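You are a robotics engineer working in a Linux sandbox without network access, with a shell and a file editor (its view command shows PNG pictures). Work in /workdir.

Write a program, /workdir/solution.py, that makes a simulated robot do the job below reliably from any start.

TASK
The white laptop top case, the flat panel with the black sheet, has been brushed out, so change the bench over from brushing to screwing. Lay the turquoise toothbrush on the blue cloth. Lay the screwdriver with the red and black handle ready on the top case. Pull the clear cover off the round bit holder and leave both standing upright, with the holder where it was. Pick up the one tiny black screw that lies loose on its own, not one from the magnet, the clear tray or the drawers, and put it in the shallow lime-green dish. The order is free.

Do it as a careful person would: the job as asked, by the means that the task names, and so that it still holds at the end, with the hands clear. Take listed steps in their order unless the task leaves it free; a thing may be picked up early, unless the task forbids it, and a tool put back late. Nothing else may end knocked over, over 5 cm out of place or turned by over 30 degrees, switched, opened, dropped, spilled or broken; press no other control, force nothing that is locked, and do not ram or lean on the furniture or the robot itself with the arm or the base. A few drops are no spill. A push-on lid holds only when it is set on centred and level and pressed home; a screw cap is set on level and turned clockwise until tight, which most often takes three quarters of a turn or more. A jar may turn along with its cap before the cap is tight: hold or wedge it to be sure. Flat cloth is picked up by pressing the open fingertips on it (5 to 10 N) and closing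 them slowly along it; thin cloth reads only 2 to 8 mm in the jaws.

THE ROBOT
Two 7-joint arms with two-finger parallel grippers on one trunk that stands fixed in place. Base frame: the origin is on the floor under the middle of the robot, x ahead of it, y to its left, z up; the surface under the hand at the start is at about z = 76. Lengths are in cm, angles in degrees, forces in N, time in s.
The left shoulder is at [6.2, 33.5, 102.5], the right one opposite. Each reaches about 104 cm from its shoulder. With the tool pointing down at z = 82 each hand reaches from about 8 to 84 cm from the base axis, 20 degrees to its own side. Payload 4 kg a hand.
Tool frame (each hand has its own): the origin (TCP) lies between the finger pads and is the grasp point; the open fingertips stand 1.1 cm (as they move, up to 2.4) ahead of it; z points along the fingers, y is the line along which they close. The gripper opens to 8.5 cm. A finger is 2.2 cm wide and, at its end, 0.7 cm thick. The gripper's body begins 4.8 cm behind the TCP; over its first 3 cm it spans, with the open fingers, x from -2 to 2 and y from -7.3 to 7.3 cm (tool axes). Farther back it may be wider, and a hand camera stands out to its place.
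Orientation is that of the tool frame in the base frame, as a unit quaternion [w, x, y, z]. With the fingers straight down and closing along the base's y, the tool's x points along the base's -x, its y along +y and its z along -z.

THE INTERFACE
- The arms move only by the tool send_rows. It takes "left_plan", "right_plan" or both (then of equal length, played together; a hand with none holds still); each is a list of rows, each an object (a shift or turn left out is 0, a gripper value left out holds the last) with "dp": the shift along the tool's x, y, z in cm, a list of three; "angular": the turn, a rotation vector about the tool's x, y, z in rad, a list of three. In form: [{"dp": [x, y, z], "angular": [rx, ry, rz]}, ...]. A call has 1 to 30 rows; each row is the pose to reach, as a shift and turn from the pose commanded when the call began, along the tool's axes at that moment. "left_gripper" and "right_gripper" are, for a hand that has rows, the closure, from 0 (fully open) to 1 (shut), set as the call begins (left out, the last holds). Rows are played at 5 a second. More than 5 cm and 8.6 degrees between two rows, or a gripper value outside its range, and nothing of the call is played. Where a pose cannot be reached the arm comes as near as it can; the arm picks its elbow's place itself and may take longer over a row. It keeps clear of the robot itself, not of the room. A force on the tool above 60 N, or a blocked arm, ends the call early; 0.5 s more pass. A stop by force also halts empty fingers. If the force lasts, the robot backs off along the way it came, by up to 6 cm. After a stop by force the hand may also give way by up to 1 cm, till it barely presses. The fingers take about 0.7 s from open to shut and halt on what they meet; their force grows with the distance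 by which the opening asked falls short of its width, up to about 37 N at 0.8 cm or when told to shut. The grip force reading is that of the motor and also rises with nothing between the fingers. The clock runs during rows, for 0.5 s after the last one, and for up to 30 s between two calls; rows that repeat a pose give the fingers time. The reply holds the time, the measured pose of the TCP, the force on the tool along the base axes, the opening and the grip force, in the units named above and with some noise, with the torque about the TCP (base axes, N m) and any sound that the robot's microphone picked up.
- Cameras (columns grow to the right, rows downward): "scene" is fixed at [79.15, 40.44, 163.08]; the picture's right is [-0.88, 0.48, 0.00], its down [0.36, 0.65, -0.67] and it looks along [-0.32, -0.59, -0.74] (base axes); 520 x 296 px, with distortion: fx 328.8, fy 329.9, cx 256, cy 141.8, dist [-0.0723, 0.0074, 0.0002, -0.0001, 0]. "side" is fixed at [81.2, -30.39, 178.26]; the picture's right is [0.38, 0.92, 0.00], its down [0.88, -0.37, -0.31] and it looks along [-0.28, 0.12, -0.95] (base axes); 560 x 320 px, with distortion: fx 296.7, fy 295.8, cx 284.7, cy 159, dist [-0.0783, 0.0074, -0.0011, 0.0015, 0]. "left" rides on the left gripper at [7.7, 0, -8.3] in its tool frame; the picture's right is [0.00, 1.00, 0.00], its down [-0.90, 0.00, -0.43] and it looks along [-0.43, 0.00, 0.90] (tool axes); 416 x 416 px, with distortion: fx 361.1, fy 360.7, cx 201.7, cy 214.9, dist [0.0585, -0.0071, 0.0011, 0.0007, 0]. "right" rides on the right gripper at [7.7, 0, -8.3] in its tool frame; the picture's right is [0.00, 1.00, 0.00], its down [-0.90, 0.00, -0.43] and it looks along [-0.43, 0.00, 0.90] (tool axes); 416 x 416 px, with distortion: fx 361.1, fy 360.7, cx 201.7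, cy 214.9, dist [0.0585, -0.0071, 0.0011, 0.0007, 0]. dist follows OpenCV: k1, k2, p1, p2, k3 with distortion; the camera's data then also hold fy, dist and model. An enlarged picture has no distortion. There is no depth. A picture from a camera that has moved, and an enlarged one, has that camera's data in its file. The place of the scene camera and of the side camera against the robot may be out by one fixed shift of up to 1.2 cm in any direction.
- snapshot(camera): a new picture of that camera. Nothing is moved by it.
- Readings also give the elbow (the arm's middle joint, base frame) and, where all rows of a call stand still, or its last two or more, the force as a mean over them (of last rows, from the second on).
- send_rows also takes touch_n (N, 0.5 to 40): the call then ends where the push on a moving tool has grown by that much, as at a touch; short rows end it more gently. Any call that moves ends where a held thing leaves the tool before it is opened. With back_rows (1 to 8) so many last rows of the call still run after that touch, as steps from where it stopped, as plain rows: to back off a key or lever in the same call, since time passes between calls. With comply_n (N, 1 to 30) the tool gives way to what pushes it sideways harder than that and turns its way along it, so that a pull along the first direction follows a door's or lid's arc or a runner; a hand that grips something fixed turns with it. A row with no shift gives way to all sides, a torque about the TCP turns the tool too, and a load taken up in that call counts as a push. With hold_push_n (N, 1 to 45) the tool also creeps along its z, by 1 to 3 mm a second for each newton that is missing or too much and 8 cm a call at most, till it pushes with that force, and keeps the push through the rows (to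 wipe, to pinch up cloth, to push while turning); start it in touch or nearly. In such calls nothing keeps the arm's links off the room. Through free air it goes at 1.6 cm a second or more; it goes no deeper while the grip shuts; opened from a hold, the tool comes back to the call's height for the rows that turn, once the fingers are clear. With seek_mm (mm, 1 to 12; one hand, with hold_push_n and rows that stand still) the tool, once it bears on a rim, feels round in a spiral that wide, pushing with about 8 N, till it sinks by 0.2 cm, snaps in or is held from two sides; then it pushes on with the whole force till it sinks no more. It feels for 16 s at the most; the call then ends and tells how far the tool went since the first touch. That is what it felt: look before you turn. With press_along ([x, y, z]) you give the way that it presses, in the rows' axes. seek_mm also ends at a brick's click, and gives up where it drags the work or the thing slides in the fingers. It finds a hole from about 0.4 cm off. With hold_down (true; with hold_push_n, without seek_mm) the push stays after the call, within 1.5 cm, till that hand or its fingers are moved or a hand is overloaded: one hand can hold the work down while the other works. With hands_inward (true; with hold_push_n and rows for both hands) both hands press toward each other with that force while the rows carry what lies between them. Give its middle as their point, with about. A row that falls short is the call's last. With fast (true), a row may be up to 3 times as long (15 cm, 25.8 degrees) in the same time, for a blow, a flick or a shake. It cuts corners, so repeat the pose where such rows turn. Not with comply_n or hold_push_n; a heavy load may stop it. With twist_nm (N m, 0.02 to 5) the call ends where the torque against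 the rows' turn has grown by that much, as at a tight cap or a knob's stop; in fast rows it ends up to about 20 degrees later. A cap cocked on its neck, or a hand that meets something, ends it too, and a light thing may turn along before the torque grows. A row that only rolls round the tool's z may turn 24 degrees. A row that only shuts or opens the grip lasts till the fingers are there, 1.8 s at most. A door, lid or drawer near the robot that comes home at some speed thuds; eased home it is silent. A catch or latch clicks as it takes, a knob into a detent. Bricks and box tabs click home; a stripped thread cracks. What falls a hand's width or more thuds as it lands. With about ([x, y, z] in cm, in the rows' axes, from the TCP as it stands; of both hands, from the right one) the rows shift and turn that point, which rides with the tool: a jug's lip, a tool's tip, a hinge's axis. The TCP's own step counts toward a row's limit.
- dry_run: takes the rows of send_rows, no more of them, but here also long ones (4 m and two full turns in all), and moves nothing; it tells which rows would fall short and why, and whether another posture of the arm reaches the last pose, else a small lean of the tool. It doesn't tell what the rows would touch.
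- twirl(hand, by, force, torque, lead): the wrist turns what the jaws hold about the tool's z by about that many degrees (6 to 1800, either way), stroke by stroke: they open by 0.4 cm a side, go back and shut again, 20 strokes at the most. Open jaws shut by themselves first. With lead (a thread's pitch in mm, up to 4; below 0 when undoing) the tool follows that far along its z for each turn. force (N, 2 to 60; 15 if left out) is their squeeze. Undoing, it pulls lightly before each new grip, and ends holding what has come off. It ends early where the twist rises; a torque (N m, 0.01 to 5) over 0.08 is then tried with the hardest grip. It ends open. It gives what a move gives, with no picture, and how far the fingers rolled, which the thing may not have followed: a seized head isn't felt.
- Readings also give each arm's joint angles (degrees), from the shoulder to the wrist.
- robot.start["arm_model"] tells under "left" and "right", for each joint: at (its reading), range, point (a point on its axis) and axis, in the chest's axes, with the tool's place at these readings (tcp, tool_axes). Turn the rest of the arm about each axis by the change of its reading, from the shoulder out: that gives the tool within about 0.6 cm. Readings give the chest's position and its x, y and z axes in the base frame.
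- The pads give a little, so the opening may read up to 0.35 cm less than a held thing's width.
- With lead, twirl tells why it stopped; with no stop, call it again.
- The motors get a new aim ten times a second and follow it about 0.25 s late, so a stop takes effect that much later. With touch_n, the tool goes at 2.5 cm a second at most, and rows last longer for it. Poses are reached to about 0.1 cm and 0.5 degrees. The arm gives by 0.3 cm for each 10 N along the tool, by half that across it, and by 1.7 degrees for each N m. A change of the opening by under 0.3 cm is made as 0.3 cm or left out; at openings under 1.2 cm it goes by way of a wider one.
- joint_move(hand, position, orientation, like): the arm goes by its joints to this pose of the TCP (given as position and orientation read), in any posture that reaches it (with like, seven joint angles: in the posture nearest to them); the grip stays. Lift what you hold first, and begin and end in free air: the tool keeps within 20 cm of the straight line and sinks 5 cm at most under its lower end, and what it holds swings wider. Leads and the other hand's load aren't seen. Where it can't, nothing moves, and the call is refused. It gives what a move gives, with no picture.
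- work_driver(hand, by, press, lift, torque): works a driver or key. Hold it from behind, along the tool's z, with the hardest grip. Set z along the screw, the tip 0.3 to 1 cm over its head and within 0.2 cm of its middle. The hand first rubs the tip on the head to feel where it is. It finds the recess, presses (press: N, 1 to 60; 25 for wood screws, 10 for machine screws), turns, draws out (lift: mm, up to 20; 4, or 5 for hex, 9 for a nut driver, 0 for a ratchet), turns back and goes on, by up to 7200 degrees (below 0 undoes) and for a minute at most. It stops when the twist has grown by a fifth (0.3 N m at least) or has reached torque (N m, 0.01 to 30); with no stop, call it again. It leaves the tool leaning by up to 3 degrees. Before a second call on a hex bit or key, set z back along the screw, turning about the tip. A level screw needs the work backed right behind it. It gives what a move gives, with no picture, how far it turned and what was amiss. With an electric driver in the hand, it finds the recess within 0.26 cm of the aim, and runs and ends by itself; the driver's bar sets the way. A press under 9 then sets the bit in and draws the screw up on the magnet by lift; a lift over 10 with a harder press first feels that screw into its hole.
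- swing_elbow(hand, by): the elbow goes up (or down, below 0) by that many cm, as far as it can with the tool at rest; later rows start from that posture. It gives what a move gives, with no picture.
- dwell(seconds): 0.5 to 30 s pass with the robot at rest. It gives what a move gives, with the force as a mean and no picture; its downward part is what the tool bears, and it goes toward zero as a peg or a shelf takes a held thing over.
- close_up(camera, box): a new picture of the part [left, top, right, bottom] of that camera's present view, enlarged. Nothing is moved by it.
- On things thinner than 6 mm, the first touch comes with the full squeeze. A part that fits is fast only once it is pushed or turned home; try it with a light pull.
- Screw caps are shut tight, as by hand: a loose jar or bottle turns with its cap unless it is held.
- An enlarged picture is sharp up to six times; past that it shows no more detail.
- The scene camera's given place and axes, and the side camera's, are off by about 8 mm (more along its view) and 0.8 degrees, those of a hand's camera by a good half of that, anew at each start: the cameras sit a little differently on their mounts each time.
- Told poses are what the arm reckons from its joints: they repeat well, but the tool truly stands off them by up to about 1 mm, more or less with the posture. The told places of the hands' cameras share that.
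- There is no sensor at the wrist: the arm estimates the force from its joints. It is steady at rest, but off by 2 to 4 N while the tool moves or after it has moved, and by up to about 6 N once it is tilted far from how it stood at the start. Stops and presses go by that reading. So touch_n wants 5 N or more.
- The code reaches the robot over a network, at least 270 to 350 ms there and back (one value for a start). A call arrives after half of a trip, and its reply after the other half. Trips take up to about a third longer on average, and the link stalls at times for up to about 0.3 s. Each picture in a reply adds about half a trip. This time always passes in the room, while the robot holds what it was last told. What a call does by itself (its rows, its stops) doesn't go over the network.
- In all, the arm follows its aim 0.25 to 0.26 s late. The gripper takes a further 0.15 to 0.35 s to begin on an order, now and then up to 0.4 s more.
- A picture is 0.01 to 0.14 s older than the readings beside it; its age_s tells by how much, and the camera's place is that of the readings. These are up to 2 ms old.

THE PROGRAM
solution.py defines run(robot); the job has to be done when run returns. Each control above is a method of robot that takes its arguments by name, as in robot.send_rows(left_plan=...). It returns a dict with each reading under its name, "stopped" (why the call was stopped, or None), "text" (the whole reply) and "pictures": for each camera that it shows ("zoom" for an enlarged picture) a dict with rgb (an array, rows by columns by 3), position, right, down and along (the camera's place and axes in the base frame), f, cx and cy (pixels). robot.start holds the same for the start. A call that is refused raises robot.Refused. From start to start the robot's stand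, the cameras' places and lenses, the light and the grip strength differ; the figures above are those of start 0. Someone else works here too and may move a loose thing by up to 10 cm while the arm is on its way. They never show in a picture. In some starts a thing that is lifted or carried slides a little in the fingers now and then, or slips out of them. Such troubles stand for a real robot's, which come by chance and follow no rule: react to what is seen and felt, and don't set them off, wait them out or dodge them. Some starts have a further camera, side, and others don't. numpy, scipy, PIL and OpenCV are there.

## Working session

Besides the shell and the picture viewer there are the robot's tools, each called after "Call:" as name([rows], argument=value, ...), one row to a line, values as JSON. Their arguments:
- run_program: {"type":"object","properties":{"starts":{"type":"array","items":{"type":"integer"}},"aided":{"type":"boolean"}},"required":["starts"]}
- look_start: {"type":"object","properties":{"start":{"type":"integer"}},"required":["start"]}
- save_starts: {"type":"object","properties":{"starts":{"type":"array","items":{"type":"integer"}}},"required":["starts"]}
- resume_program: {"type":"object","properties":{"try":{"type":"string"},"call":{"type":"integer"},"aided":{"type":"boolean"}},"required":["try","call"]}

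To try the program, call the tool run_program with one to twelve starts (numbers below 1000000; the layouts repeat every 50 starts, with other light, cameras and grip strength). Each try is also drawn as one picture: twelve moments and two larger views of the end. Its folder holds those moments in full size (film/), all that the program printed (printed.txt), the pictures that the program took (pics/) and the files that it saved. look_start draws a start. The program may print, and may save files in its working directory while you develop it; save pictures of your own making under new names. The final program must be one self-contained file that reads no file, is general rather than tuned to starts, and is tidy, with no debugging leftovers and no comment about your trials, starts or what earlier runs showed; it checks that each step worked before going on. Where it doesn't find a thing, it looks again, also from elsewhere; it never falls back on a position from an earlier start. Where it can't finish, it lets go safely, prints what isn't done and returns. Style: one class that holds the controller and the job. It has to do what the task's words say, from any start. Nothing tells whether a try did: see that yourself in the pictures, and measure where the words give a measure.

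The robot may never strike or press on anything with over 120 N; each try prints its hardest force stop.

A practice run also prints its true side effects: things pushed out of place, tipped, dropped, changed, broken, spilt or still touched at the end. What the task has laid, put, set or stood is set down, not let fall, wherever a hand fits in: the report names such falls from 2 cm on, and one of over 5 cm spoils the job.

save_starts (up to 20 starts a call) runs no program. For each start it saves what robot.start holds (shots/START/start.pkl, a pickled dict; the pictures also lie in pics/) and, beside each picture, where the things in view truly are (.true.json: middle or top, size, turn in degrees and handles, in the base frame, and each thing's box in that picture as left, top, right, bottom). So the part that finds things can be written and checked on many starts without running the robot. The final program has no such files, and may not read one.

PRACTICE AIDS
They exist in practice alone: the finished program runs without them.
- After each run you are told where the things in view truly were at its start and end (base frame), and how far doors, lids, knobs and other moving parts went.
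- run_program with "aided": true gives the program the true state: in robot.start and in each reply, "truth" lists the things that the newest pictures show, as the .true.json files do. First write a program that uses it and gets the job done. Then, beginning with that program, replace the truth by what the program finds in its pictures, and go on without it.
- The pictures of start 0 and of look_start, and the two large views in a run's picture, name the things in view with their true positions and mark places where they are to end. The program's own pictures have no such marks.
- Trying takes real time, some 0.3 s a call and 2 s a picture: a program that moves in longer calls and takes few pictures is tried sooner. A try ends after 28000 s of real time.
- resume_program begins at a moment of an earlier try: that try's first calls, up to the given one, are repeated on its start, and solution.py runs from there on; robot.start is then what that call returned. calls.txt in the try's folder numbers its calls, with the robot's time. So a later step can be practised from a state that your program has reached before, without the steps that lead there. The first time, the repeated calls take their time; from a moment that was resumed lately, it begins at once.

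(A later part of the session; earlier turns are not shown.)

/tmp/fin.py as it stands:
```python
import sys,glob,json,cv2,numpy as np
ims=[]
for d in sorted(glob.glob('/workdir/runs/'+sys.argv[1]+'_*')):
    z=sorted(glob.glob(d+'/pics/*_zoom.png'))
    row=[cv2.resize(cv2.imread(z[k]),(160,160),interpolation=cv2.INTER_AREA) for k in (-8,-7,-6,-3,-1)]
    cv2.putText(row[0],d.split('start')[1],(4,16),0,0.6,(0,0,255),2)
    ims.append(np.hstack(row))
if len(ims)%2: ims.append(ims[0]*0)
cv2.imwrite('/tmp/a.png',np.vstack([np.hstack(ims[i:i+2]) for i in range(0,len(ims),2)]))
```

Call:
run_program(starts=[1045,2146,3247,4348,5449,60500,71601,82702,193805,404908,615013,926120])

```text
start 1045: the program ran to its end; ended at 385 s after 212 calls; force stops 0; side effects: none; picture: runs/022_start1045/film.png
truly, at the start (base frame, cm): old toothbrush middle [81.0, -24.3, 77.3], turned 37.0 degrees; microfibre cloth middle [62.3, 8.8, 76.3], its own corners [[53.4, 17.0, 76.3], [54.1, 0.4, 76.3], [70.7, 0.8, 76.3], [70.1, 17.4, 76.3]], 100% lying open; red precision screwdriver middle [72.1, -7.0, 76.8], turned -90.0 degrees; laptop top case middle [93.3, -17.1, 76.8], turned -93.0 degrees; bit holder middle [56.0, -45.0, 78.3], turned -90.0 degrees; green parts dish middle [60.0, -27.0, 76.9], turned -90.0 degrees; clear bit cover middle [56.0, -45.0, 82.9], turned -90.0 degrees; driver bit middle [54.6, -45.0, 80.9], turned -90.0 degrees; driver bit middle [55.0, -46.0, 80.9], turned -90.0 degrees; driver bit middle [57.0, -44.0, 80.9], turned -90.0 degrees; laptop fan middle [74.9, -49.8, 77.2], turned to -0.0 degrees (shut 0.0, open 360.0)
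truly, at the end (base frame, cm): old toothbrush middle [62.2, 8.7, 77.3], turned 47.0 degrees; microfibre cloth middle [62.3, 8.7, 76.3], its own corners [[53.4, 17.0, 76.3], [54.0, 0.4, 76.3], [70.7, 0.7, 76.3], [70.1, 17.4, 76.3]], 100% lying open; red precision screwdriver middle [93.7, -10.0, 77.5], turned -68.0 degrees; laptop top case middle [93.3, -17.1, 76.8], turned -93.0 degrees; bit holder middle [56.1, -45.0, 78.3], turned -90.0 degrees; green parts dish middle [60.0, -26.8, 76.9], turned -90.0 degrees; clear bit cover middle [48.5, -41.0, 80.1], turned -90.0 degrees; driver bit middle [55.2, -46.0, 80.9], turned -90.0 degrees; laptop fan middle [74.9, -49.8, 77.2], turned to -0.0 degrees (shut 0.0, open 360.0); opened laptop middle [76.7, -59.3, 76.9], turned -100.0 degrees
truly, parts that move: laptop fan turns from 0 (shut) to 360 (open) degrees: -0 at the start, -0 to -0 on the way, -0 at the end; top tower drawer slides from 0 (shut) to 95 (open) mm: 0 at the start, 0 to 0 on the way, 0 at the end; fourth tower drawer slides from 0 (shut) to 95 (open) mm: 0 at the start, 0 to 0 on the way, 0 at the end; second tower drawer slides from 0 (shut) to 95 (open) mm: 56 at the start, 56 to 56 on the way, 56 at the end; spray button slides from 0 (shut) to 2 (open) mm: -0 at the start, -0 to -0 on the way, -0 at the end; bottom tower drawer slides from 0 (shut) to 95 (open) mm: 0 at the start, 0 to 0 on the way, 0 at the end; third tower drawer slides from 0 (shut) to 95 (open) mm: 0 at the start, 0 to 0 on the way, 0 at the end; laptop lid turns from 0 (shut) to 130 (open) degrees: 108.5 at the start, 108.5 to 108.5 on the way, 108.5 at the end
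The bench is changed over.

start 2146: the program ran to its end; ended at 398 s after 213 calls; force stops 0; side effects: none; picture: runs/022_start2146/film.png
truly, at the start (base frame, cm): old toothbrush middle [76.0, -24.3, 77.3], turned 37.0 degrees; microfibre cloth middle [57.3, 8.8, 76.3], its own corners [[48.4, 17.0, 76.3], [49.1, 0.4, 76.3], [65.7, 0.8, 76.3], [65.1, 17.4, 76.3]], 100% lying open; red precision screwdriver middle [67.1, -7.0, 76.8], turned -90.0 degrees; laptop top case middle [88.3, -17.1, 76.8], turned -93.0 degrees; bit holder middle [51.0, -45.0, 78.3], turned -90.0 degrees; green parts dish middle [55.0, -27.0, 76.9], turned -90.0 degrees; clear bit cover middle [51.0, -45.0, 82.9], turned -90.0 degrees; driver bit middle [52.0, -44.0, 80.9], turned -90.0 degrees; laptop fan middle [69.9, -49.8, 77.2], turned to -0.0 degrees (shut 0.0, open 360.0); opened laptop middle [71.7, -59.3, 76.9], turned -100.0 degrees; hard drive middle [75.4, -53.2, 77.8], turned -78.0 degrees
truly, at the end (base frame, cm): old toothbrush middle [57.3, 8.7, 77.3], turned 45.0 degrees; microfibre cloth middle [57.3, 8.8, 76.3], its own corners [[48.4, 17.0, 76.3], [49.0, 0.4, 76.3], [65.7, 0.8, 76.3], [65.1, 17.4, 76.3]], 100% lying open; red precision screwdriver middle [88.6, -10.1, 77.5], turned -69.0 degrees; laptop top case middle [88.3, -17.1, 76.8], turned -93.0 degrees; bit holder middle [51.1, -45.0, 78.3], turned -90.0 degrees; green parts dish middle [55.0, -26.9, 76.9], turned -90.0 degrees; clear bit cover middle [43.7, -40.8, 80.1], turned -90.0 degrees; laptop fan middle [69.9, -49.8, 77.2], turned to -0.0 degrees (shut 0.0, open 360.0); opened laptop middle [71.7, -59.3, 76.9], turned -100.0 degrees; hard drive middle [75.4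, -53.2, 77.8], turned -78.0 degrees
truly, parts that move: laptop fan turns from 0 (shut) to 360 (open) degrees: -0 at the start, -0 to -0 on the way, -0 at the end; laptop lid turns from 0 (shut) to 130 (open) degrees: 108.5 at the start, 108.5 to 108.5 on the way, 108.5 at the end; spray button slides from 0 (shut) to 2 (open) mm: -0 at the start, -0 to -0 on the way, -0 at the end; top tower drawer slides from 0 (shut) to 95 (open) mm: 0 at the start, 0 to 0 on the way, 0 at the end; regulator power button slides from 0 (shut) to 2 (open) mm: -0 at the start, -0 to -0 on the way, -0 at the end; fourth tower drawer slides from 0 (shut) to 95 (open) mm: 0 at the start, 0 to 0 on the way, 0 at the end; second tower drawer slides from 0 (shut) to 95 (open) mm: 56 at the start, 56 to 56 on the way, 56 at the end; bottom tower drawer slides from 0 (shut) to 95 (open) mm: 0 at the start, 0 to 0 on the way, 0 at the end
The bench is changed over.

start 3247: the program ran to its end; ended at 369 s after 212 calls; force stops 0; side effects: none; picture: runs/022_start3247/film.png
truly, at the start (base frame, cm): old toothbrush middle [81.0, -24.3, 77.3], turned 37.0 degrees; microfibre cloth middle [62.3, 8.8, 76.3], its own corners [[53.4, 17.0, 76.3], [54.1, 0.4, 76.3], [70.7, 0.8, 76.3], [70.1, 17.4, 76.3]], 100% lying open; red precision screwdriver middle [72.1, -7.0, 76.8], turned -90.0 degrees; laptop top case middle [93.3, -17.1, 76.8], turned -93.0 degrees; bit holder middle [56.0, -45.0, 78.3], turned -90.0 degrees; green parts dish middle [60.0, -27.0, 76.9], turned -90.0 degrees; clear bit cover middle [56.0, -45.0, 82.9], turned -90.0 degrees; driver bit middle [56.0, -46.4, 80.9], turned -90.0 degrees; laptop fan middle [74.9, -49.8, 77.2], turned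 to -0.0 degrees (shut 0.0, open 360.0); opened laptop middle [76.7, -59.3, 76.9], turned -100.0 degrees
truly, at the end (base frame, cm): old toothbrush middle [62.2, 8.8, 77.3], turned 47.0 degrees; microfibre cloth middle [62.2, 8.7, 76.3], its own corners [[53.4, 16.9, 76.3], [54.0, 0.3, 76.3], [70.6, 0.7, 76.3], [70.0, 17.3, 76.3]], 100% lying open; red precision screwdriver middle [93.4, -10.2, 77.5], turned -69.0 degrees; laptop top case middle [93.3, -17.1, 76.8], turned -93.0 degrees; bit holder middle [55.9, -45.0, 78.3], turned -89.0 degrees; green parts dish middle [60.0, -26.8, 76.9], turned -90.0 degrees; clear bit cover middle [48.2, -40.9, 80.1], turned -89.0 degrees; laptop fan middle [74.9, -49.8, 77.2], turned to -0.0 degrees (shut 0.0, open 360.0); opened laptop middle [76.7, -59.3, 76.9], turned -100.0 degrees
truly, parts that move: laptop fan turns from 0 (shut) to 360 (open) degrees: -0 at the start, -0 to -0 on the way, -0 at the end; top tower drawer slides from 0 (shut) to 95 (open) mm: 0 at the start, 0 to 0 on the way, 0 at the end; fourth tower drawer slides from 0 (shut) to 95 (open) mm: 0 at the start, 0 to 0 on the way, 0 at the end; second tower drawer slides from 0 (shut) to 95 (open) mm: 56 at the start, 56 to 56 on the way, 56 at the end; spray button slides from 0 (shut) to 2 (open) mm: -0 at the start, -0 to -0 on the way, -0 at the end; laptop lid turns from 0 (shut) to 130 (open) degrees: 108.5 at the start, 108.5 to 108.5 on the way, 108.5 at the end
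The bench is changed over.

start 4348: the program ran to its end; ended at 399 s after 212 calls; force stops 0; side effects: none; picture: runs/022_start4348/film.png
truly, at the start (base frame, cm): old toothbrush middle [76.0, -24.3, 77.3], turned 37.0 degrees; microfibre cloth middle [57.3, 8.8, 76.3], its own corners [[48.4, 17.0, 76.3], [49.1, 0.4, 76.3], [65.7, 0.8, 76.3], [65.1, 17.4, 76.3]], 100% lying open; red precision screwdriver middle [67.1, -7.0, 76.8], turned -90.0 degrees; laptop top case middle [88.3, -17.1, 76.8], turned -93.0 degrees; bit holder middle [51.0, -45.0, 78.3], turned -90.0 degrees; green parts dish middle [55.0, -27.0, 76.9], turned -90.0 degrees; clear bit cover middle [51.0, -45.0, 82.9], turned -90.0 degrees; laptop fan middle [69.9, -49.8, 77.2], turned to -0.0 degrees (shut 0.0, open 360.0)
truly, at the end (base frame, cm): old toothbrush middle [57.1, 8.8, 77.3], turned 45.0 degrees; microfibre cloth middle [57.3, 8.8, 76.3], its own corners [[48.4, 17.0, 76.3], [49.0, 0.4, 76.3], [65.7, 0.8, 76.3], [65.1, 17.4, 76.3]], 100% lying open; red precision screwdriver middle [88.6, -10.0, 77.5], turned -68.0 degrees; laptop top case middle [88.3, -17.1, 76.8], turned -93.0 degrees; bit holder middle [50.9, -44.9, 78.3], turned -89.0 degrees; green parts dish middle [55.0, -26.9, 76.9], turned -90.0 degrees; clear bit cover middle [43.4, -40.7, 80.1], turned -90.0 degrees; laptop fan middle [69.9, -49.8, 77.2], turned to -0.0 degrees (shut 0.0, open 360.0); opened laptop middle [71.7, -59.3, 76.9], turned -100.0 degrees; hard drive middle [75.4, -53.2, 77.8], turned -78.0 degrees
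truly, parts that move: laptop fan turns from 0 (shut) to 360 (open) degrees: -0 at the start, -0 to -0 on the way, -0 at the end; laptop lid turns from 0 (shut) to 130 (open) degrees: 108.5 at the start, 108.5 to 108.5 on the way, 108.5 at the end; spray button slides from 0 (shut) to 2 (open) mm: -0 at the start, -0 to -0 on the way, -0 at the end; top tower drawer slides from 0 (shut) to 95 (open) mm: 0 at the start, 0 to 0 on the way, 0 at the end; regulator power button slides from 0 (shut) to 2 (open) mm: -0 at the start, -0 to -0 on the way, -0 at the end; fourth tower drawer slides from 0 (shut) to 95 (open) mm: 0 at the start, 0 to 0 on the way, 0 at the end; second tower drawer slides from 0 (shut) to 95 (open) mm: 56 at the start, 56 to 56 on the way, 56 at the end
The bench is changed over.

start 5449: the program ran to its end; ended at 373 s after 211 calls; force stops 0; side effects: none; picture: runs/022_start5449/film.png
truly, at the start (base frame, cm): old toothbrush middle [76.0, -24.3, 77.3], turned 37.0 degrees; microfibre cloth middle [57.3, 8.8, 76.3], its own corners [[48.4, 17.0, 76.3], [49.1, 0.4, 76.3], [65.7, 0.8, 76.3], [65.1, 17.4, 76.3]], 100% lying open; red precision screwdriver middle [67.1, -7.0, 76.8], turned -90.0 degrees; laptop top case middle [88.3, -17.1, 76.8], turned -93.0 degrees; bit holder middle [51.0, -45.0, 78.3], turned -90.0 degrees; green parts dish middle [55.0, -27.0, 76.9], turned -90.0 degrees; clear bit cover middle [51.0, -45.0, 82.9], turned -90.0 degrees; laptop fan middle [69.9, -49.8, 77.2], turned to -0.0 degrees (shut 0.0, open 360.0)
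truly, at the end (base frame, cm): old toothbrush middle [57.3, 8.7, 77.3], turned 46.0 degrees; microfibre cloth middle [57.3, 8.8, 76.3], its own corners [[48.4, 17.0, 76.3], [49.0, 0.4, 76.3], [65.7, 0.8, 76.3], [65.1, 17.4, 76.3]], 100% lying open; red precision screwdriver middle [88.7, -10.0, 77.4], turned -69.0 degrees; laptop top case middle [88.3, -17.1, 76.8], turned -93.0 degrees; bit holder middle [51.1, -45.0, 78.3], turned -90.0 degrees; green parts dish middle [55.0, -26.8, 76.9], turned -90.0 degrees; clear bit cover middle [43.4, -40.3, 80.1], turned -90.0 degrees; laptop fan middle [69.9, -49.8, 77.2], turned to -0.0 degrees (shut 0.0, open 360.0); opened laptop middle [71.7, -59.3, 76.9], turned -100.0 degrees; hard drive middle [75.4, -53.2, 77.8], turned -78.0 degrees
truly, parts that move: laptop fan turns from 0 (shut) to 360 (open) degrees: -0 at the start, -0 to -0 on the way, -0 at the end; laptop lid turns from 0 (shut) to 130 (open) degrees: 108.5 at the start, 108.5 to 108.5 on the way, 108.5 at the end; spray button slides from 0 (shut) to 2 (open) mm: -0 at the start, -0 to -0 on the way, -0 at the end; top tower drawer slides from 0 (shut) to 95 (open) mm: 0 at the start, 0 to 0 on the way, 0 at the end; fourth tower drawer slides from 0 (shut) to 95 (open) mm: 0 at the start, 0 to 0 on the way, 0 at the end; second tower drawer slides from 0 (shut) to 95 (open) mm: 56 at the start, 56 to 56 on the way, 56 at the end
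The bench is changed over.

start 60500: the program ran to its end; ended at 371 s after 213 calls; force stops 0; side effects: none; picture: runs/022_start60500/film.png
truly, at the start (base frame, cm): old toothbrush middle [71.0, -19.3, 77.3], turned 37.0 degrees; microfibre cloth middle [52.3, 13.8, 76.3], its own corners [[43.4, 22.0, 76.3], [44.1, 5.4, 76.3], [60.7, 5.8, 76.3], [60.1, 22.4, 76.3]], 100% lying open; red precision screwdriver middle [62.1, -2.0, 76.8], turned -90.0 degrees; laptop top case middle [83.3, -12.1, 76.8], turned -93.0 degrees; bit holder middle [46.0, -40.0, 78.3], turned -90.0 degrees; green parts dish middle [50.0, -22.0, 76.9], turned -90.0 degrees; clear bit cover middle [46.0, -40.0, 82.9], turned -90.0 degrees; laptop fan middle [64.9, -44.8, 77.2], turned to -0.0 degrees (shut 0.0, open 360.0); hard drive middle [70.4, -48.2, 77.8], turned -78.0 degrees; opened laptop middle [66.7, -54.3, 76.9], turned -100.0 degrees; laptop lid middle [78.9, -56.5, 86.6], turned to 108.5 degrees (shut 0.0, open 130.0)
truly, at the end (base frame, cm): old toothbrush middle [51.9, 13.7, 77.3], turned 47.0 degrees; microfibre cloth middle [52.2, 13.7, 76.3], its own corners [[43.4, 21.9, 76.3], [44.0, 5.3, 76.3], [60.6, 5.7, 76.3], [60.0, 22.3, 76.3]], 100% lying open; red precision screwdriver middle [83.7, -5.1, 77.5], turned -68.0 degrees; laptop top case middle [83.3, -12.1, 76.8], turned -93.0 degrees; bit holder middle [45.9, -40.0, 78.3], turned -89.0 degrees; green parts dish middle [50.0, -21.9, 76.9], turned -90.0 degrees; clear bit cover middle [37.8, -36.5, 80.1], turned -88.0 degrees; laptop fan middle [64.9, -44.8, 77.2], turned to -0.0 degrees (shut 0.0, open 360.0); opened laptop middle [66.7, -54.3, 76.9], turned -100.0 degrees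; hard drive middle [70.4, -48.2, 77.8], turned -78.0 degrees; laptop lid middle [78.9, -56.5, 86.6], turned to 108.5 degrees (shut 0.0, open 130.0); 9 V battery middle [83.0, 40.0, 78.4], turned -82.0 degrees
truly, parts that move: laptop fan turns from 0 (shut) to 360 (open) degrees: -0 at the start, -0 to -0 on the way, -0 at the end; laptop lid turns from 0 (shut) to 130 (open) degrees: 108.5 at the start, 108.5 to 108.5 on the way, 108.5 at the end; spray button slides from 0 (shut) to 2 (open) mm: -0 at the start, -0 to -0 on the way, -0 at the end; top tower drawer slides from 0 (shut) to 95 (open) mm: 0 at the start, 0 to 0 on the way, 0 at the end; fourth tower drawer slides from 0 (shut) to 95 (open) mm: 0 at the start, 0 to 0 on the way, 0 at the end; second tower drawer slides from 0 (shut) to 95 (open) mm: 56 at the start, 56 to 56 on the way, 56 at the end; tape roll turns from 0 (shut) to 360 (open) degrees: -0 at the start, -0 to -0 on the way, -0 at the end
The bench is changed over.

start 71601: the program ran to its end; ended at 376 s after 211 calls; force stops 0; side effects: none; picture: runs/022_start71601/film.png
truly, at the start (base frame, cm): old toothbrush middle [76.0, -29.3, 77.3], turned 37.0 degrees; microfibre cloth middle [57.3, 3.8, 76.3], its own corners [[48.4, 12.0, 76.3], [49.1, -4.6, 76.3], [65.7, -4.2, 76.3], [65.1, 12.4, 76.3]], 100% lying open; red precision screwdriver middle [67.1, -12.0, 76.8], turned -90.0 degrees; laptop top case middle [88.3, -22.1, 76.8], turned -93.0 degrees; bit holder middle [51.0, -50.0, 78.3], turned -90.0 degrees; green parts dish middle [55.0, -32.0, 76.9], turned -90.0 degrees; clear bit cover middle [51.0, -50.0, 82.9], turned -90.0 degrees
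truly, at the end (base frame, cm): old toothbrush middle [57.3, 3.8, 77.3], turned 46.0 degrees; microfibre cloth middle [57.3, 3.7, 76.3], its own corners [[48.4, 12.0, 76.3], [49.0, -4.6, 76.3], [65.7, -4.2, 76.3], [65.1, 12.4, 76.3]], 100% lying open; red precision screwdriver middle [88.6, -15.0, 77.5], turned -69.0 degrees; laptop top case middle [88.3, -22.1, 76.8], turned -93.0 degrees; bit holder middle [51.0, -50.0, 78.3], turned -90.0 degrees; green parts dish middle [55.0, -32.1, 76.9], turned -90.0 degrees; clear bit cover middle [43.5, -45.6, 80.1], turned -90.0 degrees; laptop fan middle [69.9, -54.8, 77.2], turned to -0.0 degrees (shut 0.0, open 360.0); opened laptop middle [71.7, -64.3, 76.9], turned -100.0 degrees; hard drive middle [75.4, -58.2, 77.8], turned -78.0 degrees
truly, parts that move: laptop fan turns from 0 (shut) to 360 (open) degrees: -0 at the start, -0 to -0 on the way, -0 at the end; laptop lid turns from 0 (shut) to 130 (open) degrees: 108.5 at the start, 108.5 to 108.5 on the way, 108.5 at the end; top tower drawer slides from 0 (shut) to 95 (open) mm: 0 at the start, 0 to 0 on the way, 0 at the end; fourth tower drawer slides from 0 (shut) to 95 (open) mm: 0 at the start, 0 to 0 on the way, 0 at the end; regulator power button slides from 0 (shut) to 2 (open) mm: -0 at the start, -0 to -0 on the way, -0 at the end; second tower drawer slides from 0 (shut) to 95 (open) mm: 56 at the start, 56 to 56 on the way, 56 at the end; spray button slides from 0 (shut) to 2 (open) mm: -0 at the start, -0 to -0 on the way, -0 at the end
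The bench is changed over.

start 82702: the program ran to its end; ended at 399 s after 213 calls; force stops 0; side effects: none; picture: runs/022_start82702/film.png
truly, at the start (base frame, cm): old toothbrush middle [76.0, -19.3, 77.3], turned 37.0 degrees; microfibre cloth middle [57.3, 13.8, 76.3], its own corners [[48.4, 22.0, 76.3], [49.1, 5.4, 76.3], [65.7, 5.8, 76.3], [65.1, 22.4, 76.3]], 100% lying open; red precision screwdriver middle [67.1, -2.0, 76.8], turned -90.0 degrees; laptop top case middle [88.3, -12.1, 76.8], turned -93.0 degrees; bit holder middle [51.0, -40.0, 78.3], turned -90.0 degrees; green parts dish middle [55.0, -22.0, 76.9], turned -90.0 degrees; clear bit cover middle [51.0, -40.0, 82.9], turned -90.0 degrees; laptop fan middle [69.9, -44.8, 77.2], turned to -0.0 degrees (shut 0.0, open 360.0)
truly, at the end (base frame, cm): old toothbrush middle [57.1, 13.6, 77.3], turned 45.0 degrees; microfibre cloth middle [57.3, 13.8, 76.3], its own corners [[48.4, 22.0, 76.3], [49.1, 5.4, 76.3], [65.7, 5.8, 76.3], [65.1, 22.4, 76.3]], 100% lying open; red precision screwdriver middle [88.7, -5.0, 77.5], turned -68.0 degrees; laptop top case middle [88.3, -12.1, 76.8], turned -93.0 degrees; bit holder middle [51.0, -40.0, 78.3], turned -90.0 degrees; green parts dish middle [55.0, -22.2, 76.9], turned -90.0 degrees; clear bit cover middle [43.5, -35.9, 80.1], turned -90.0 degrees; laptop fan middle [69.9, -44.8, 77.2], turned to -0.0 degrees (shut 0.0, open 360.0); opened laptop middle [71.7, -54.3, 76.9], turned -100.0 degrees; hard drive middle [75.4, -48.2, 77.8], turned -78.0 degrees
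truly, parts that move: laptop fan turns from 0 (shut) to 360 (open) degrees: -0 at the start, -0 to -0 on the way, -0 at the end; laptop lid turns from 0 (shut) to 130 (open) degrees: 108.5 at the start, 108.5 to 108.5 on the way, 108.5 at the end; spray button slides from 0 (shut) to 2 (open) mm: -0 at the start, -0 to -0 on the way, -0 at the end; top tower drawer slides from 0 (shut) to 95 (open) mm: 0 at the start, 0 to 0 on the way, 0 at the end; regulator power button slides from 0 (shut) to 2 (open) mm: -0 at the start, -0 to -0 on the way, -0 at the end; fourth tower drawer slides from 0 (shut) to 95 (open) mm: 0 at the start, 0 to 0 on the way, 0 at the end; second tower drawer slides from 0 (shut) to 95 (open) mm: 56 at the start, 56 to 56 on the way, 56 at the end
The bench is changed over.

start 193805: the program ran to its end; ended at 393 s after 213 calls; force stops 0; side effects: none; picture: runs/022_start193805/film.png
truly, at the start (base frame, cm): old toothbrush middle [76.0, -24.3, 77.3], turned 37.0 degrees; microfibre cloth middle [57.3, 8.8, 76.3], its own corners [[48.4, 17.0, 76.3], [49.1, 0.4, 76.3], [65.7, 0.8, 76.3], [65.1, 17.4, 76.3]], 100% lying open; red precision screwdriver middle [67.1, -7.0, 76.8], turned -90.0 degrees; laptop top case middle [88.3, -17.1, 76.8], turned -93.0 degrees; bit holder middle [51.0, -45.0, 78.3], turned -90.0 degrees; green parts dish middle [55.0, -27.0, 76.9], turned -90.0 degrees; clear bit cover middle [51.0, -45.0, 82.9], turned -90.0 degrees
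truly, at the end (base frame, cm): old toothbrush middle [57.4, 8.6, 77.3], turned 45.0 degrees; microfibre cloth middle [57.3, 8.7, 76.3], its own corners [[48.4, 17.0, 76.3], [49.0, 0.3, 76.3], [65.7, 0.8, 76.3], [65.0, 17.4, 76.3]], 100% lying open; red precision screwdriver middle [88.7, -10.0, 77.5], turned -68.0 degrees; laptop top case middle [88.3, -17.1, 76.8], turned -93.0 degrees; bit holder middle [51.2, -45.1, 78.3], turned -90.0 degrees; green parts dish middle [55.0, -27.1, 76.9], turned -90.0 degrees; clear bit cover middle [43.7, -40.7, 80.1], turned -90.0 degrees; laptop fan middle [69.9, -49.8, 77.2], turned to -0.0 degrees (shut 0.0, open 360.0); opened laptop middle [71.7, -59.3, 76.9], turned -100.0 degrees; hard drive middle [75.4, -53.2, 77.8], turned -78.0 degrees
truly, parts that move: laptop fan turns from 0 (shut) to 360 (open) degrees: -0 at the start, -0 to -0 on the way, -0 at the end; laptop lid turns from 0 (shut) to 130 (open) degrees: 108.5 at the start, 108.5 to 108.5 on the way, 108.5 at the end; spray button slides from 0 (shut) to 2 (open) mm: -0 at the start, -0 to -0 on the way, -0 at the end; top tower drawer slides from 0 (shut) to 95 (open) mm: 0 at the start, 0 to 0 on the way, 0 at the end; regulator power button slides from 0 (shut) to 2 (open) mm: -0 at the start, -0 to -0 on the way, -0 at the end; fourth tower drawer slides from 0 (shut) to 95 (open) mm: 0 at the start, 0 to 0 on the way, 0 at the end; second tower drawer slides from 0 (shut) to 95 (open) mm: 56 at the start, 56 to 56 on the way, 56 at the end
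The bench is changed over.

start 404908: the program ran to its end; ended at 379 s after 212 calls; force stops 0; side effects: none; picture: runs/022_start404908/film.png
truly, at the start (base frame, cm): old toothbrush middle [76.0, -19.3, 77.3], turned 37.0 degrees; microfibre cloth middle [57.3, 13.8, 76.3], its own corners [[48.4, 22.0, 76.3], [49.1, 5.4, 76.3], [65.7, 5.8, 76.3], [65.1, 22.4, 76.3]], 100% lying open; red precision screwdriver middle [67.1, -2.0, 76.8], turned -90.0 degrees; laptop top case middle [88.3, -12.1, 76.8], turned -93.0 degrees; bit holder middle [51.0, -40.0, 78.3], turned -90.0 degrees; green parts dish middle [55.0, -22.0, 76.9], turned -90.0 degrees; clear bit cover middle [51.0, -40.0, 82.9], turned -90.0 degrees; touchpad bracket middle [74.8, 0.2, 76.2], turned -94.0 degrees; screw tray middle [81.3, 21.0, 77.6], turned -109.0 degrees; keyboard ribbon middle [81.8, -13.5, 77.2], its own corners [[76.8, -12.2, 76.5], [76.8, -14.6, 76.9], [86.8, -14.9, 77.0], [87.0, -12.5, 77.0]], 100% lying open; vibration motor middle [83.6, 16.4, 76.7], turned -177.0 degrees; antistatic wrap middle [97.2, 13.2, 99.3], its own corners [[92.0, 22.1, 100.5], [88.3, 8.7, 96.1], [102.2, 6.9, 93.3], [105.8, 19.4, 99.5]], 70% lying open; steel fixing tab middle [84.9, 15.0, 76.5], turned -30.0 degrees
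truly, at the end (base frame, cm): old toothbrush middle [57.5, 13.8, 77.3], turned 46.0 degrees; microfibre cloth middle [57.3, 13.7, 76.3], its own corners [[48.4, 22.0, 76.3], [49.0, 5.3, 76.3], [65.6, 5.7, 76.3], [65.0, 22.4, 76.3]], 100% lying open; red precision screwdriver middle [88.7, -5.0, 77.5], turned -67.0 degrees; laptop top case middle [88.3, -12.1, 76.8], turned -93.0 degrees; bit holder middle [51.0, -40.0, 78.3], turned -90.0 degrees; green parts dish middle [55.0, -22.0, 76.9], turned -90.0 degrees; clear bit cover middle [43.4, -36.0, 80.1], turned -90.0 degrees; laptop fan middle [69.9, -44.8, 77.2], turned to -0.0 degrees (shut 0.0, open 360.0); opened laptop middle [71.7, -54.3, 76.9], turned -100.0 degrees; hard drive middle [75.4, -48.2, 77.8], turned -78.0 degrees
truly, parts that move: laptop fan turns from 0 (shut) to 360 (open) degrees: -0 at the start, -0 to -0 on the way, -0 at the end; laptop lid turns from 0 (shut) to 130 (open) degrees: 108.5 at the start, 108.5 to 108.5 on the way, 108.5 at the end; spray button slides from 0 (shut) to 2 (open) mm: -0 at the start, -0 to -0 on the way, -0 at the end; top tower drawer slides from 0 (shut) to 95 (open) mm: 0 at the start, 0 to 0 on the way, 0 at the end; regulator power button slides from 0 (shut) to 2 (open) mm: -0 at the start, -0 to -0 on the way, -0 at the end; fourth tower drawer slides from 0 (shut) to 95 (open) mm: 0 at the start, 0 to 0 on the way, 0 at the end; second tower drawer slides from 0 (shut) to 95 (open) mm: 56 at the start, 56 to 56 on the way, 56 at the end
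The bench is changed over.

start 615013: the program ran to its end; ended at 388 s after 216 calls; force stops 0; side effects: none; picture: runs/022_start615013/film.png
truly, at the start (base frame, cm): old toothbrush middle [76.0, -29.3, 77.3], turned 37.0 degrees; microfibre cloth middle [57.3, 3.8, 76.3], its own corners [[48.4, 12.0, 76.3], [49.1, -4.6, 76.3], [65.7, -4.2, 76.3], [65.1, 12.4, 76.3]], 100% lying open; red precision screwdriver middle [67.1, -12.0, 76.8], turned -90.0 degrees; laptop top case middle [88.3, -22.1, 76.8], turned -93.0 degrees; bit holder middle [51.0, -50.0, 78.3], turned -90.0 degrees; green parts dish middle [55.0, -32.0, 76.9], turned -90.0 degrees; clear bit cover middle [51.0, -50.0, 82.9], turned -90.0 degrees
truly, at the end (base frame, cm): old toothbrush middle [57.3, 3.6, 77.3], turned 45.0 degrees; microfibre cloth middle [57.2, 3.7, 76.3], its own corners [[48.4, 12.0, 76.3], [48.9, -4.7, 76.3], [65.6, -4.3, 76.3], [65.1, 12.3, 76.3]], 100% lying open; red precision screwdriver middle [88.6, -14.9, 77.5], turned -67.0 degrees; laptop top case middle [88.3, -22.1, 76.8], turned -93.0 degrees; bit holder middle [51.1, -50.1, 78.3], turned -90.0 degrees; green parts dish middle [55.0, -32.2, 76.9], turned -90.0 degrees; clear bit cover middle [43.5, -45.7, 80.1], turned -91.0 degrees; laptop fan middle [69.9, -54.8, 77.2], turned to -0.0 degrees (shut 0.0, open 360.0); opened laptop middle [71.7, -64.3, 76.9], turned -100.0 degrees; hard drive middle [75.4, -58.2, 77.8], turned -78.0 degrees
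truly, parts that move: laptop fan turns from 0 (shut) to 360 (open) degrees: -0 at the start, -0 to -0 on the way, -0 at the end; laptop lid turns from 0 (shut) to 130 (open) degrees: 108.5 at the start, 108.5 to 108.5 on the way, 108.5 at the end; top tower drawer slides from 0 (shut) to 95 (open) mm: 0 at the start, 0 to 0 on the way, 0 at the end; fourth tower drawer slides from 0 (shut) to 95 (open) mm: 0 at the start, 0 to 0 on the way, 0 at the end; regulator power button slides from 0 (shut) to 2 (open) mm: -0 at the start, -0 to -0 on the way, -0 at the end; second tower drawer slides from 0 (shut) to 95 (open) mm: 56 at the start, 56 to 56 on the way, 56 at the end; spray button slides from 0 (shut) to 2 (open) mm: -0 at the start, -0 to -0 on the way, -0 at the end; third tower drawer slides from 0 (shut) to 95 (open) mm: 0 at the start, 0 to 0 on the way, 0 at the end
The bench is changed over.

start 926120: the program ran to its end; ended at 386 s after 212 calls; force stops 0; side effects: none; picture: runs/022_start926120/film.png
truly, at the start (base frame, cm): old toothbrush middle [76.0, -19.3, 77.3], turned 37.0 degrees; microfibre cloth middle [57.3, 13.8, 76.3], its own corners [[48.4, 22.0, 76.3], [49.1, 5.4, 76.3], [65.7, 5.8, 76.3], [65.1, 22.4, 76.3]], 100% lying open; red precision screwdriver middle [67.1, -2.0, 76.8], turned -90.0 degrees; laptop top case middle [88.3, -12.1, 76.8], turned -93.0 degrees; bit holder middle [51.0, -40.0, 78.3], turned -90.0 degrees; green parts dish middle [55.0, -22.0, 76.9], turned -90.0 degrees; clear bit cover middle [51.0, -40.0, 82.9], turned -90.0 degrees; laptop fan middle [69.9, -44.8, 77.2], turned to -0.0 degrees (shut 0.0, open 360.0)
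truly, at the end (base frame, cm): old toothbrush middle [57.5, 13.7, 77.3], turned 46.0 degrees; microfibre cloth middle [57.3, 13.8, 76.3], its own corners [[48.4, 22.0, 76.3], [49.0, 5.4, 76.3], [65.7, 5.8, 76.3], [65.1, 22.4, 76.3]], 100% lying open; red precision screwdriver middle [88.6, -5.0, 77.5], turned -68.0 degrees; laptop top case middle [88.3, -12.1, 76.8], turned -93.0 degrees; bit holder middle [51.2, -40.0, 78.3], turned -90.0 degrees; green parts dish middle [55.0, -22.0, 76.9], turned -90.0 degrees; clear bit cover middle [43.5, -35.9, 80.1], turned -90.0 degrees; laptop fan middle [69.9, -44.8, 77.2], turned to -0.0 degrees (shut 0.0, open 360.0); opened laptop middle [71.7, -54.3, 76.9], turned -100.0 degrees; hard drive middle [75.4, -48.2, 77.8], turned -78.0 degrees
truly, parts that move: laptop fan turns from 0 (shut) to 360 (open) degrees: -0 at the start, -0 to -0 on the way, -0 at the end; laptop lid turns from 0 (shut) to 130 (open) degrees: 108.5 at the start, 108.5 to 108.5 on the way, 108.5 at the end; spray button slides from 0 (shut) to 2 (open) mm: -0 at the start, -0 to -0 on the way, -0 at the end; top tower drawer slides from 0 (shut) to 95 (open) mm: 0 at the start, 0 to 0 on the way, 0 at the end; regulator power button slides from 0 (shut) to 2 (open) mm: -0 at the start, -0 to -0 on the way, -0 at the end; fourth tower drawer slides from 0 (shut) to 95 (open) mm: 0 at the start, 0 to 0 on the way, 0 at the end; second tower drawer slides from 0 (shut) to 95 (open) mm: 56 at the start, 56 to 56 on the way, 56 at the end
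The bench is changed over.
```

```bash
cd /workdir; python3 /tmp/fin.py 022; cmp solution.py runs/022_start926120/solution.py && echo same; for d in runs/022_*; do echo -n "$(ls $d/pics/*_zoom.png | wc -l) "; done
```

```text
same
24 25 24 24 24 24 24 24 24 24 24 24 
```

View /tmp/a.png

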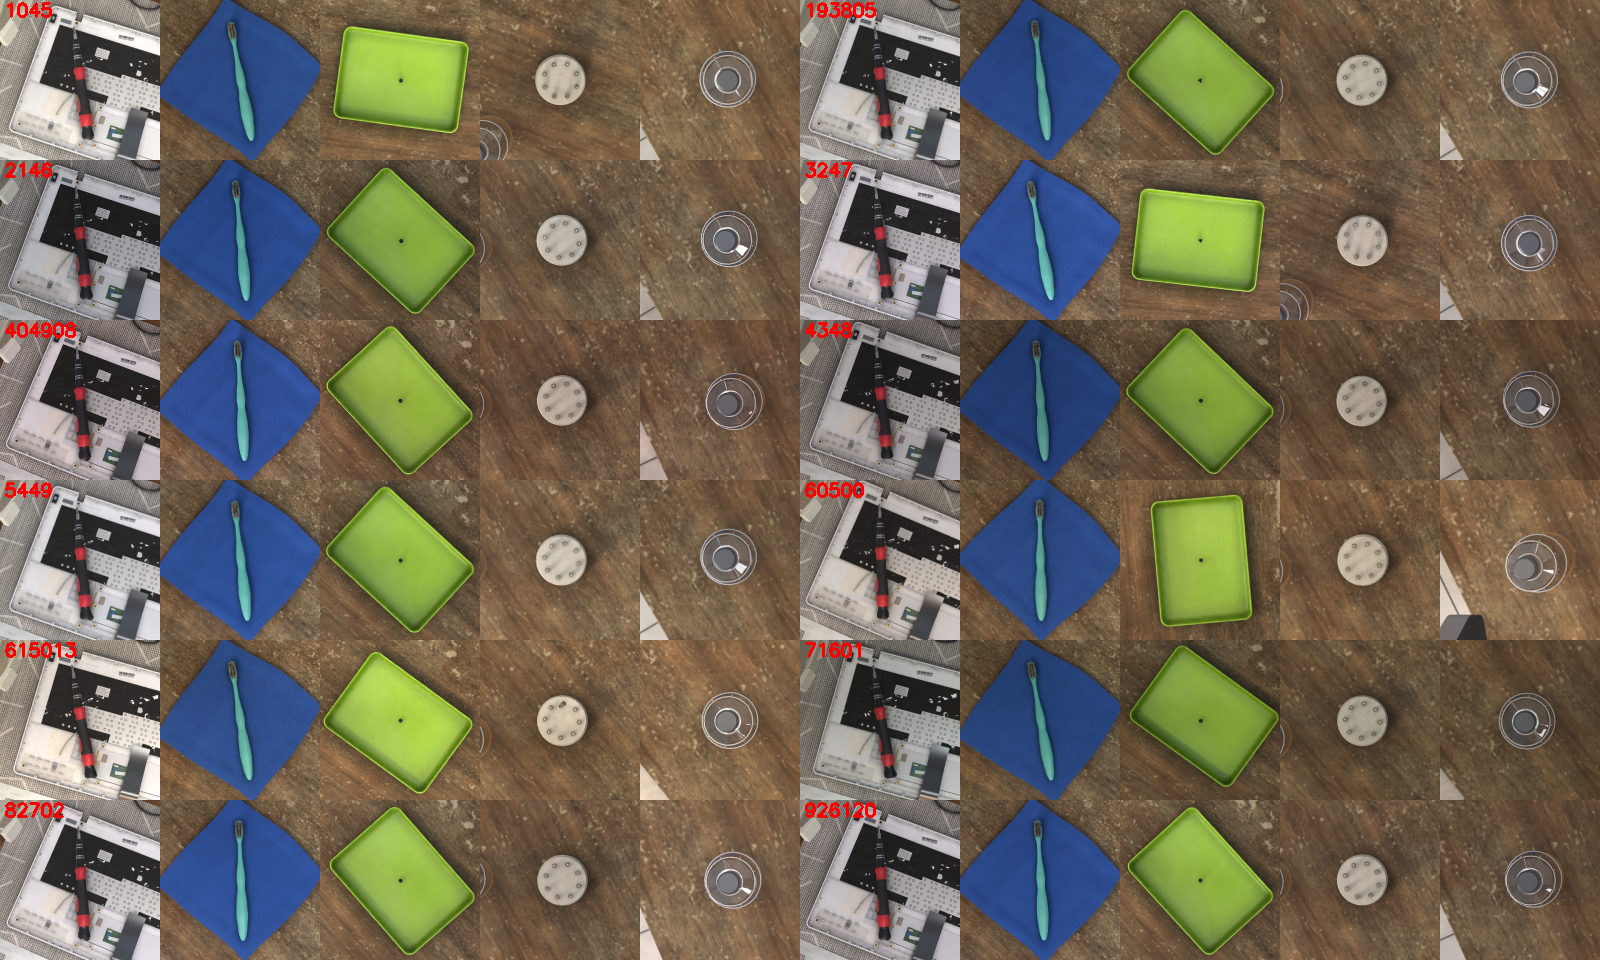

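```bash
cd /workdir; cat > /tmp/b.py <<'E'
import glob,cv2,numpy as np
ims=[]
for d in ('022_start615013','021_start244','022_start71601'):
    z=sorted(glob.glob(f'/workdir/runs/{d}/pics/*_zoom.png'))
    for k in (10,-11,-4,-3):
        im=cv2.imread(z[k])[108:308,108:308]; im=cv2.resize(im,(360,360),interpolation=cv2.INTER_CUBIC)
        cv2.putText(im,d[9:]+' '+z[k][-12:-9],(4,18),0,0.6,(0,255,255),2); ims.append(im)
cv2.imwrite('/tmp/a.png',np.vstack([np.hstack(ims[i:i+4]) for i in range(0,12,4)]))
E
python3 /tmp/b.py
```

```text
(no output)
```

View /tmp/a.png

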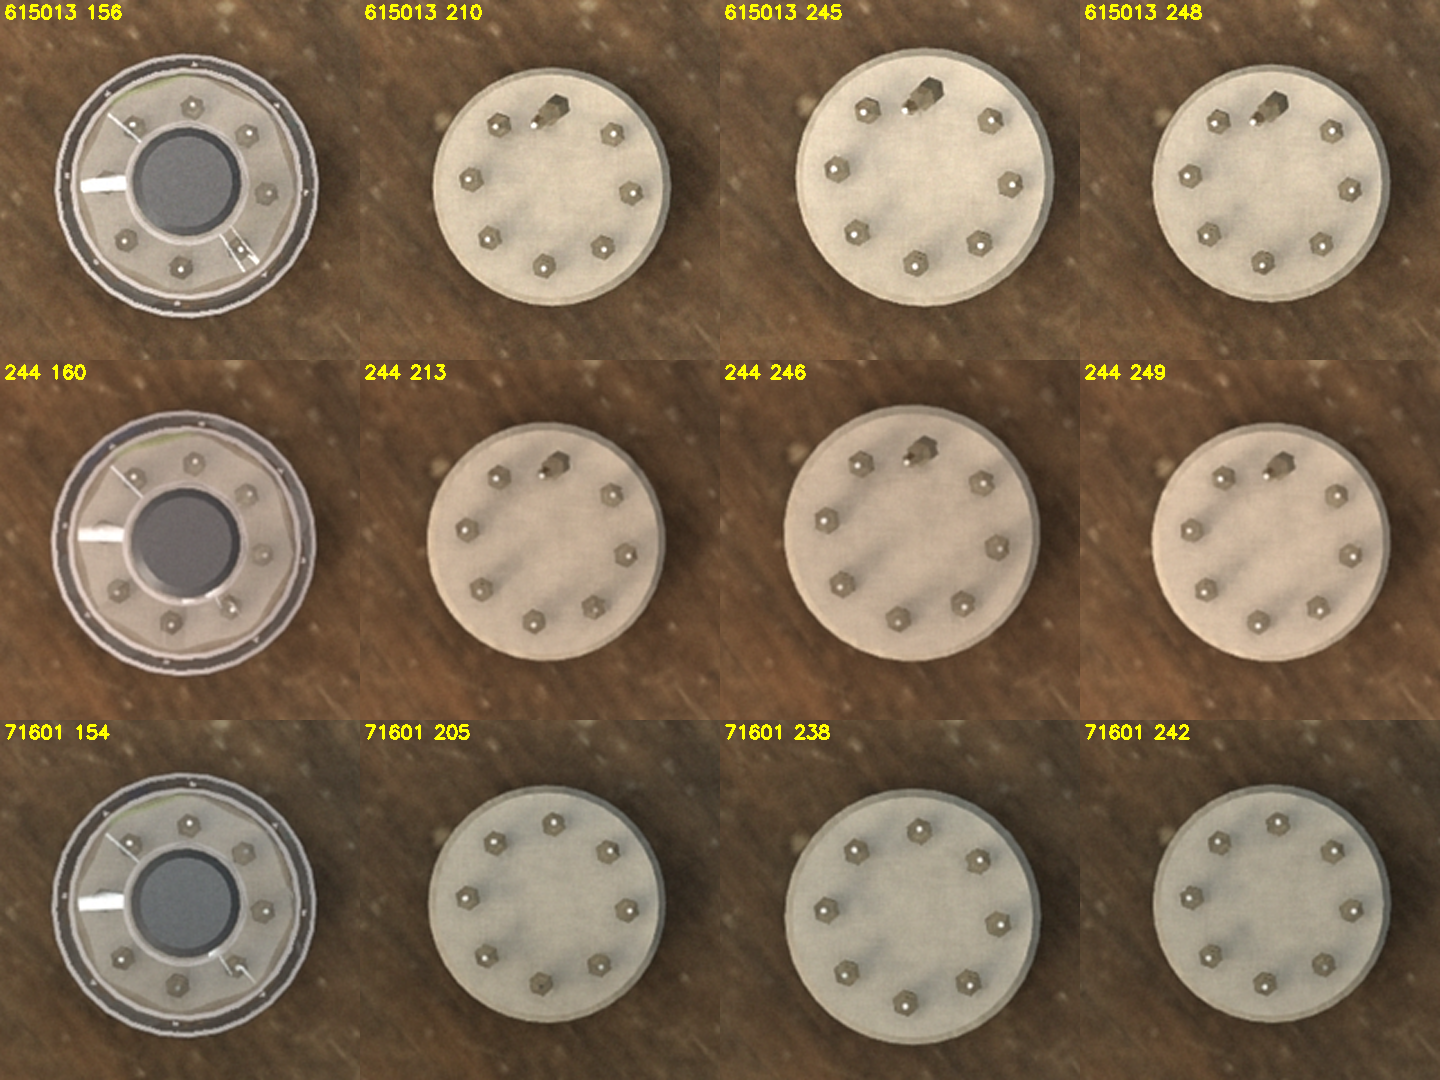

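```bash
cd /workdir; cat > /tmp/b.py <<'E'
import glob,cv2,numpy as np,sys
ims=[]
for d in sorted(sum([glob.glob(f'/workdir/runs/{r}_*') for r in sys.argv[1:]],[])):
    z=sorted(glob.glob(f'{d}/pics/*_zoom.png'))
    im=cv2.imread(z[-3])[118:298,118:298]; im=cv2.resize(im,(170,170),interpolation=cv2.INTER_AREA)
    cv2.putText(im,d[14:].replace('start',''),(2,12),0,0.45,(0,255,255),1); ims.append(im)
while len(ims)%8: ims.append(ims[0]*0)
cv2.imwrite('/tmp/a.png',np.vstack([np.hstack(ims[i:i+8]) for i in range(0,len(ims),8)]))
E
python3 /tmp/b.py 012 014 021 022; for d in 022_start615013 021_start244 022_start71601; do echo $d; awk '$1>=130 && $1<=166 {printf "%s:%s:%.1f ", $1, substr($4,1,4), $2-p} {p=$2}' runs/$d/calls.txt; echo; done
```

```text
022_start615013
130:dwel:1.3 131:snap:0.3 132:clos:0.5 133:send:1.9 134:dwel:1.3 135:snap:0.3 136:send:5.0 137:send:2.2 138:send:3.7 139:send:1.0 140:send:2.0 141:send:2.4 142:send:6.8 143:send:2.2 144:send:1.6 145:send:1.0 146:send:3.4 147:send:2.2 148:send:2.5 149:send:3.0 150:send:2.2 151:send:1.0 152:send:2.0 153:send:3.3 154:send:5.1 155:send:2.0 156:send:2.0 157:send:1.8 158:send:1.9 159:send:1.6 160:send:2.6 161:join:4.5 162:send:1.8 163:send:2.0 164:send:2.4 165:send:2.0 166:send:1.8 
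021_start244
130:send:2.5 131:dwel:1.4 132:snap:0.4 133:clos:0.5 134:send:2.0 135:dwel:1.5 136:snap:0.4 137:send:4.5 138:send:2.3 139:send:3.3 140:send:1.2 141:send:2.0 142:send:2.1 143:send:7.2 144:send:1.9 145:send:1.8 146:send:3.4 147:send:2.3 148:send:2.1 149:send:2.9 150:send:2.3 151:send:1.1 152:send:2.1 153:send:3.1 154:send:5.2 155:send:2.1 156:send:2.1 157:send:1.9 158:send:1.9 159:send:1.8 160:send:2.8 161:join:4.9 162:send:1.9 163:send:2.1 164:send:2.1 165:send:1.9 166:send:1.9 
022_start71601
130:snap:0.3 131:clos:0.4 132:send:1.9 133:dwel:1.3 134:snap:0.3 135:send:4.3 136:send:2.0 137:send:3.4 138:send:1.0 139:send:2.0 140:send:2.2 141:send:6.8 142:send:2.3 143:send:1.6 144:send:3.5 145:send:2.3 146:send:2.5 147:send:3.0 148:send:2.3 149:send:2.0 150:send:3.1 151:send:5.7 152:send:2.0 153:send:2.1 154:send:2.0 155:send:1.8 156:send:1.8 157:send:2.5 158:join:4.6 159:send:1.8 160:send:2.0 161:send:2.2 162:send:1.9 163:send:1.8 164:send:2.6 165:join:5.8 166:send:3.0 
```

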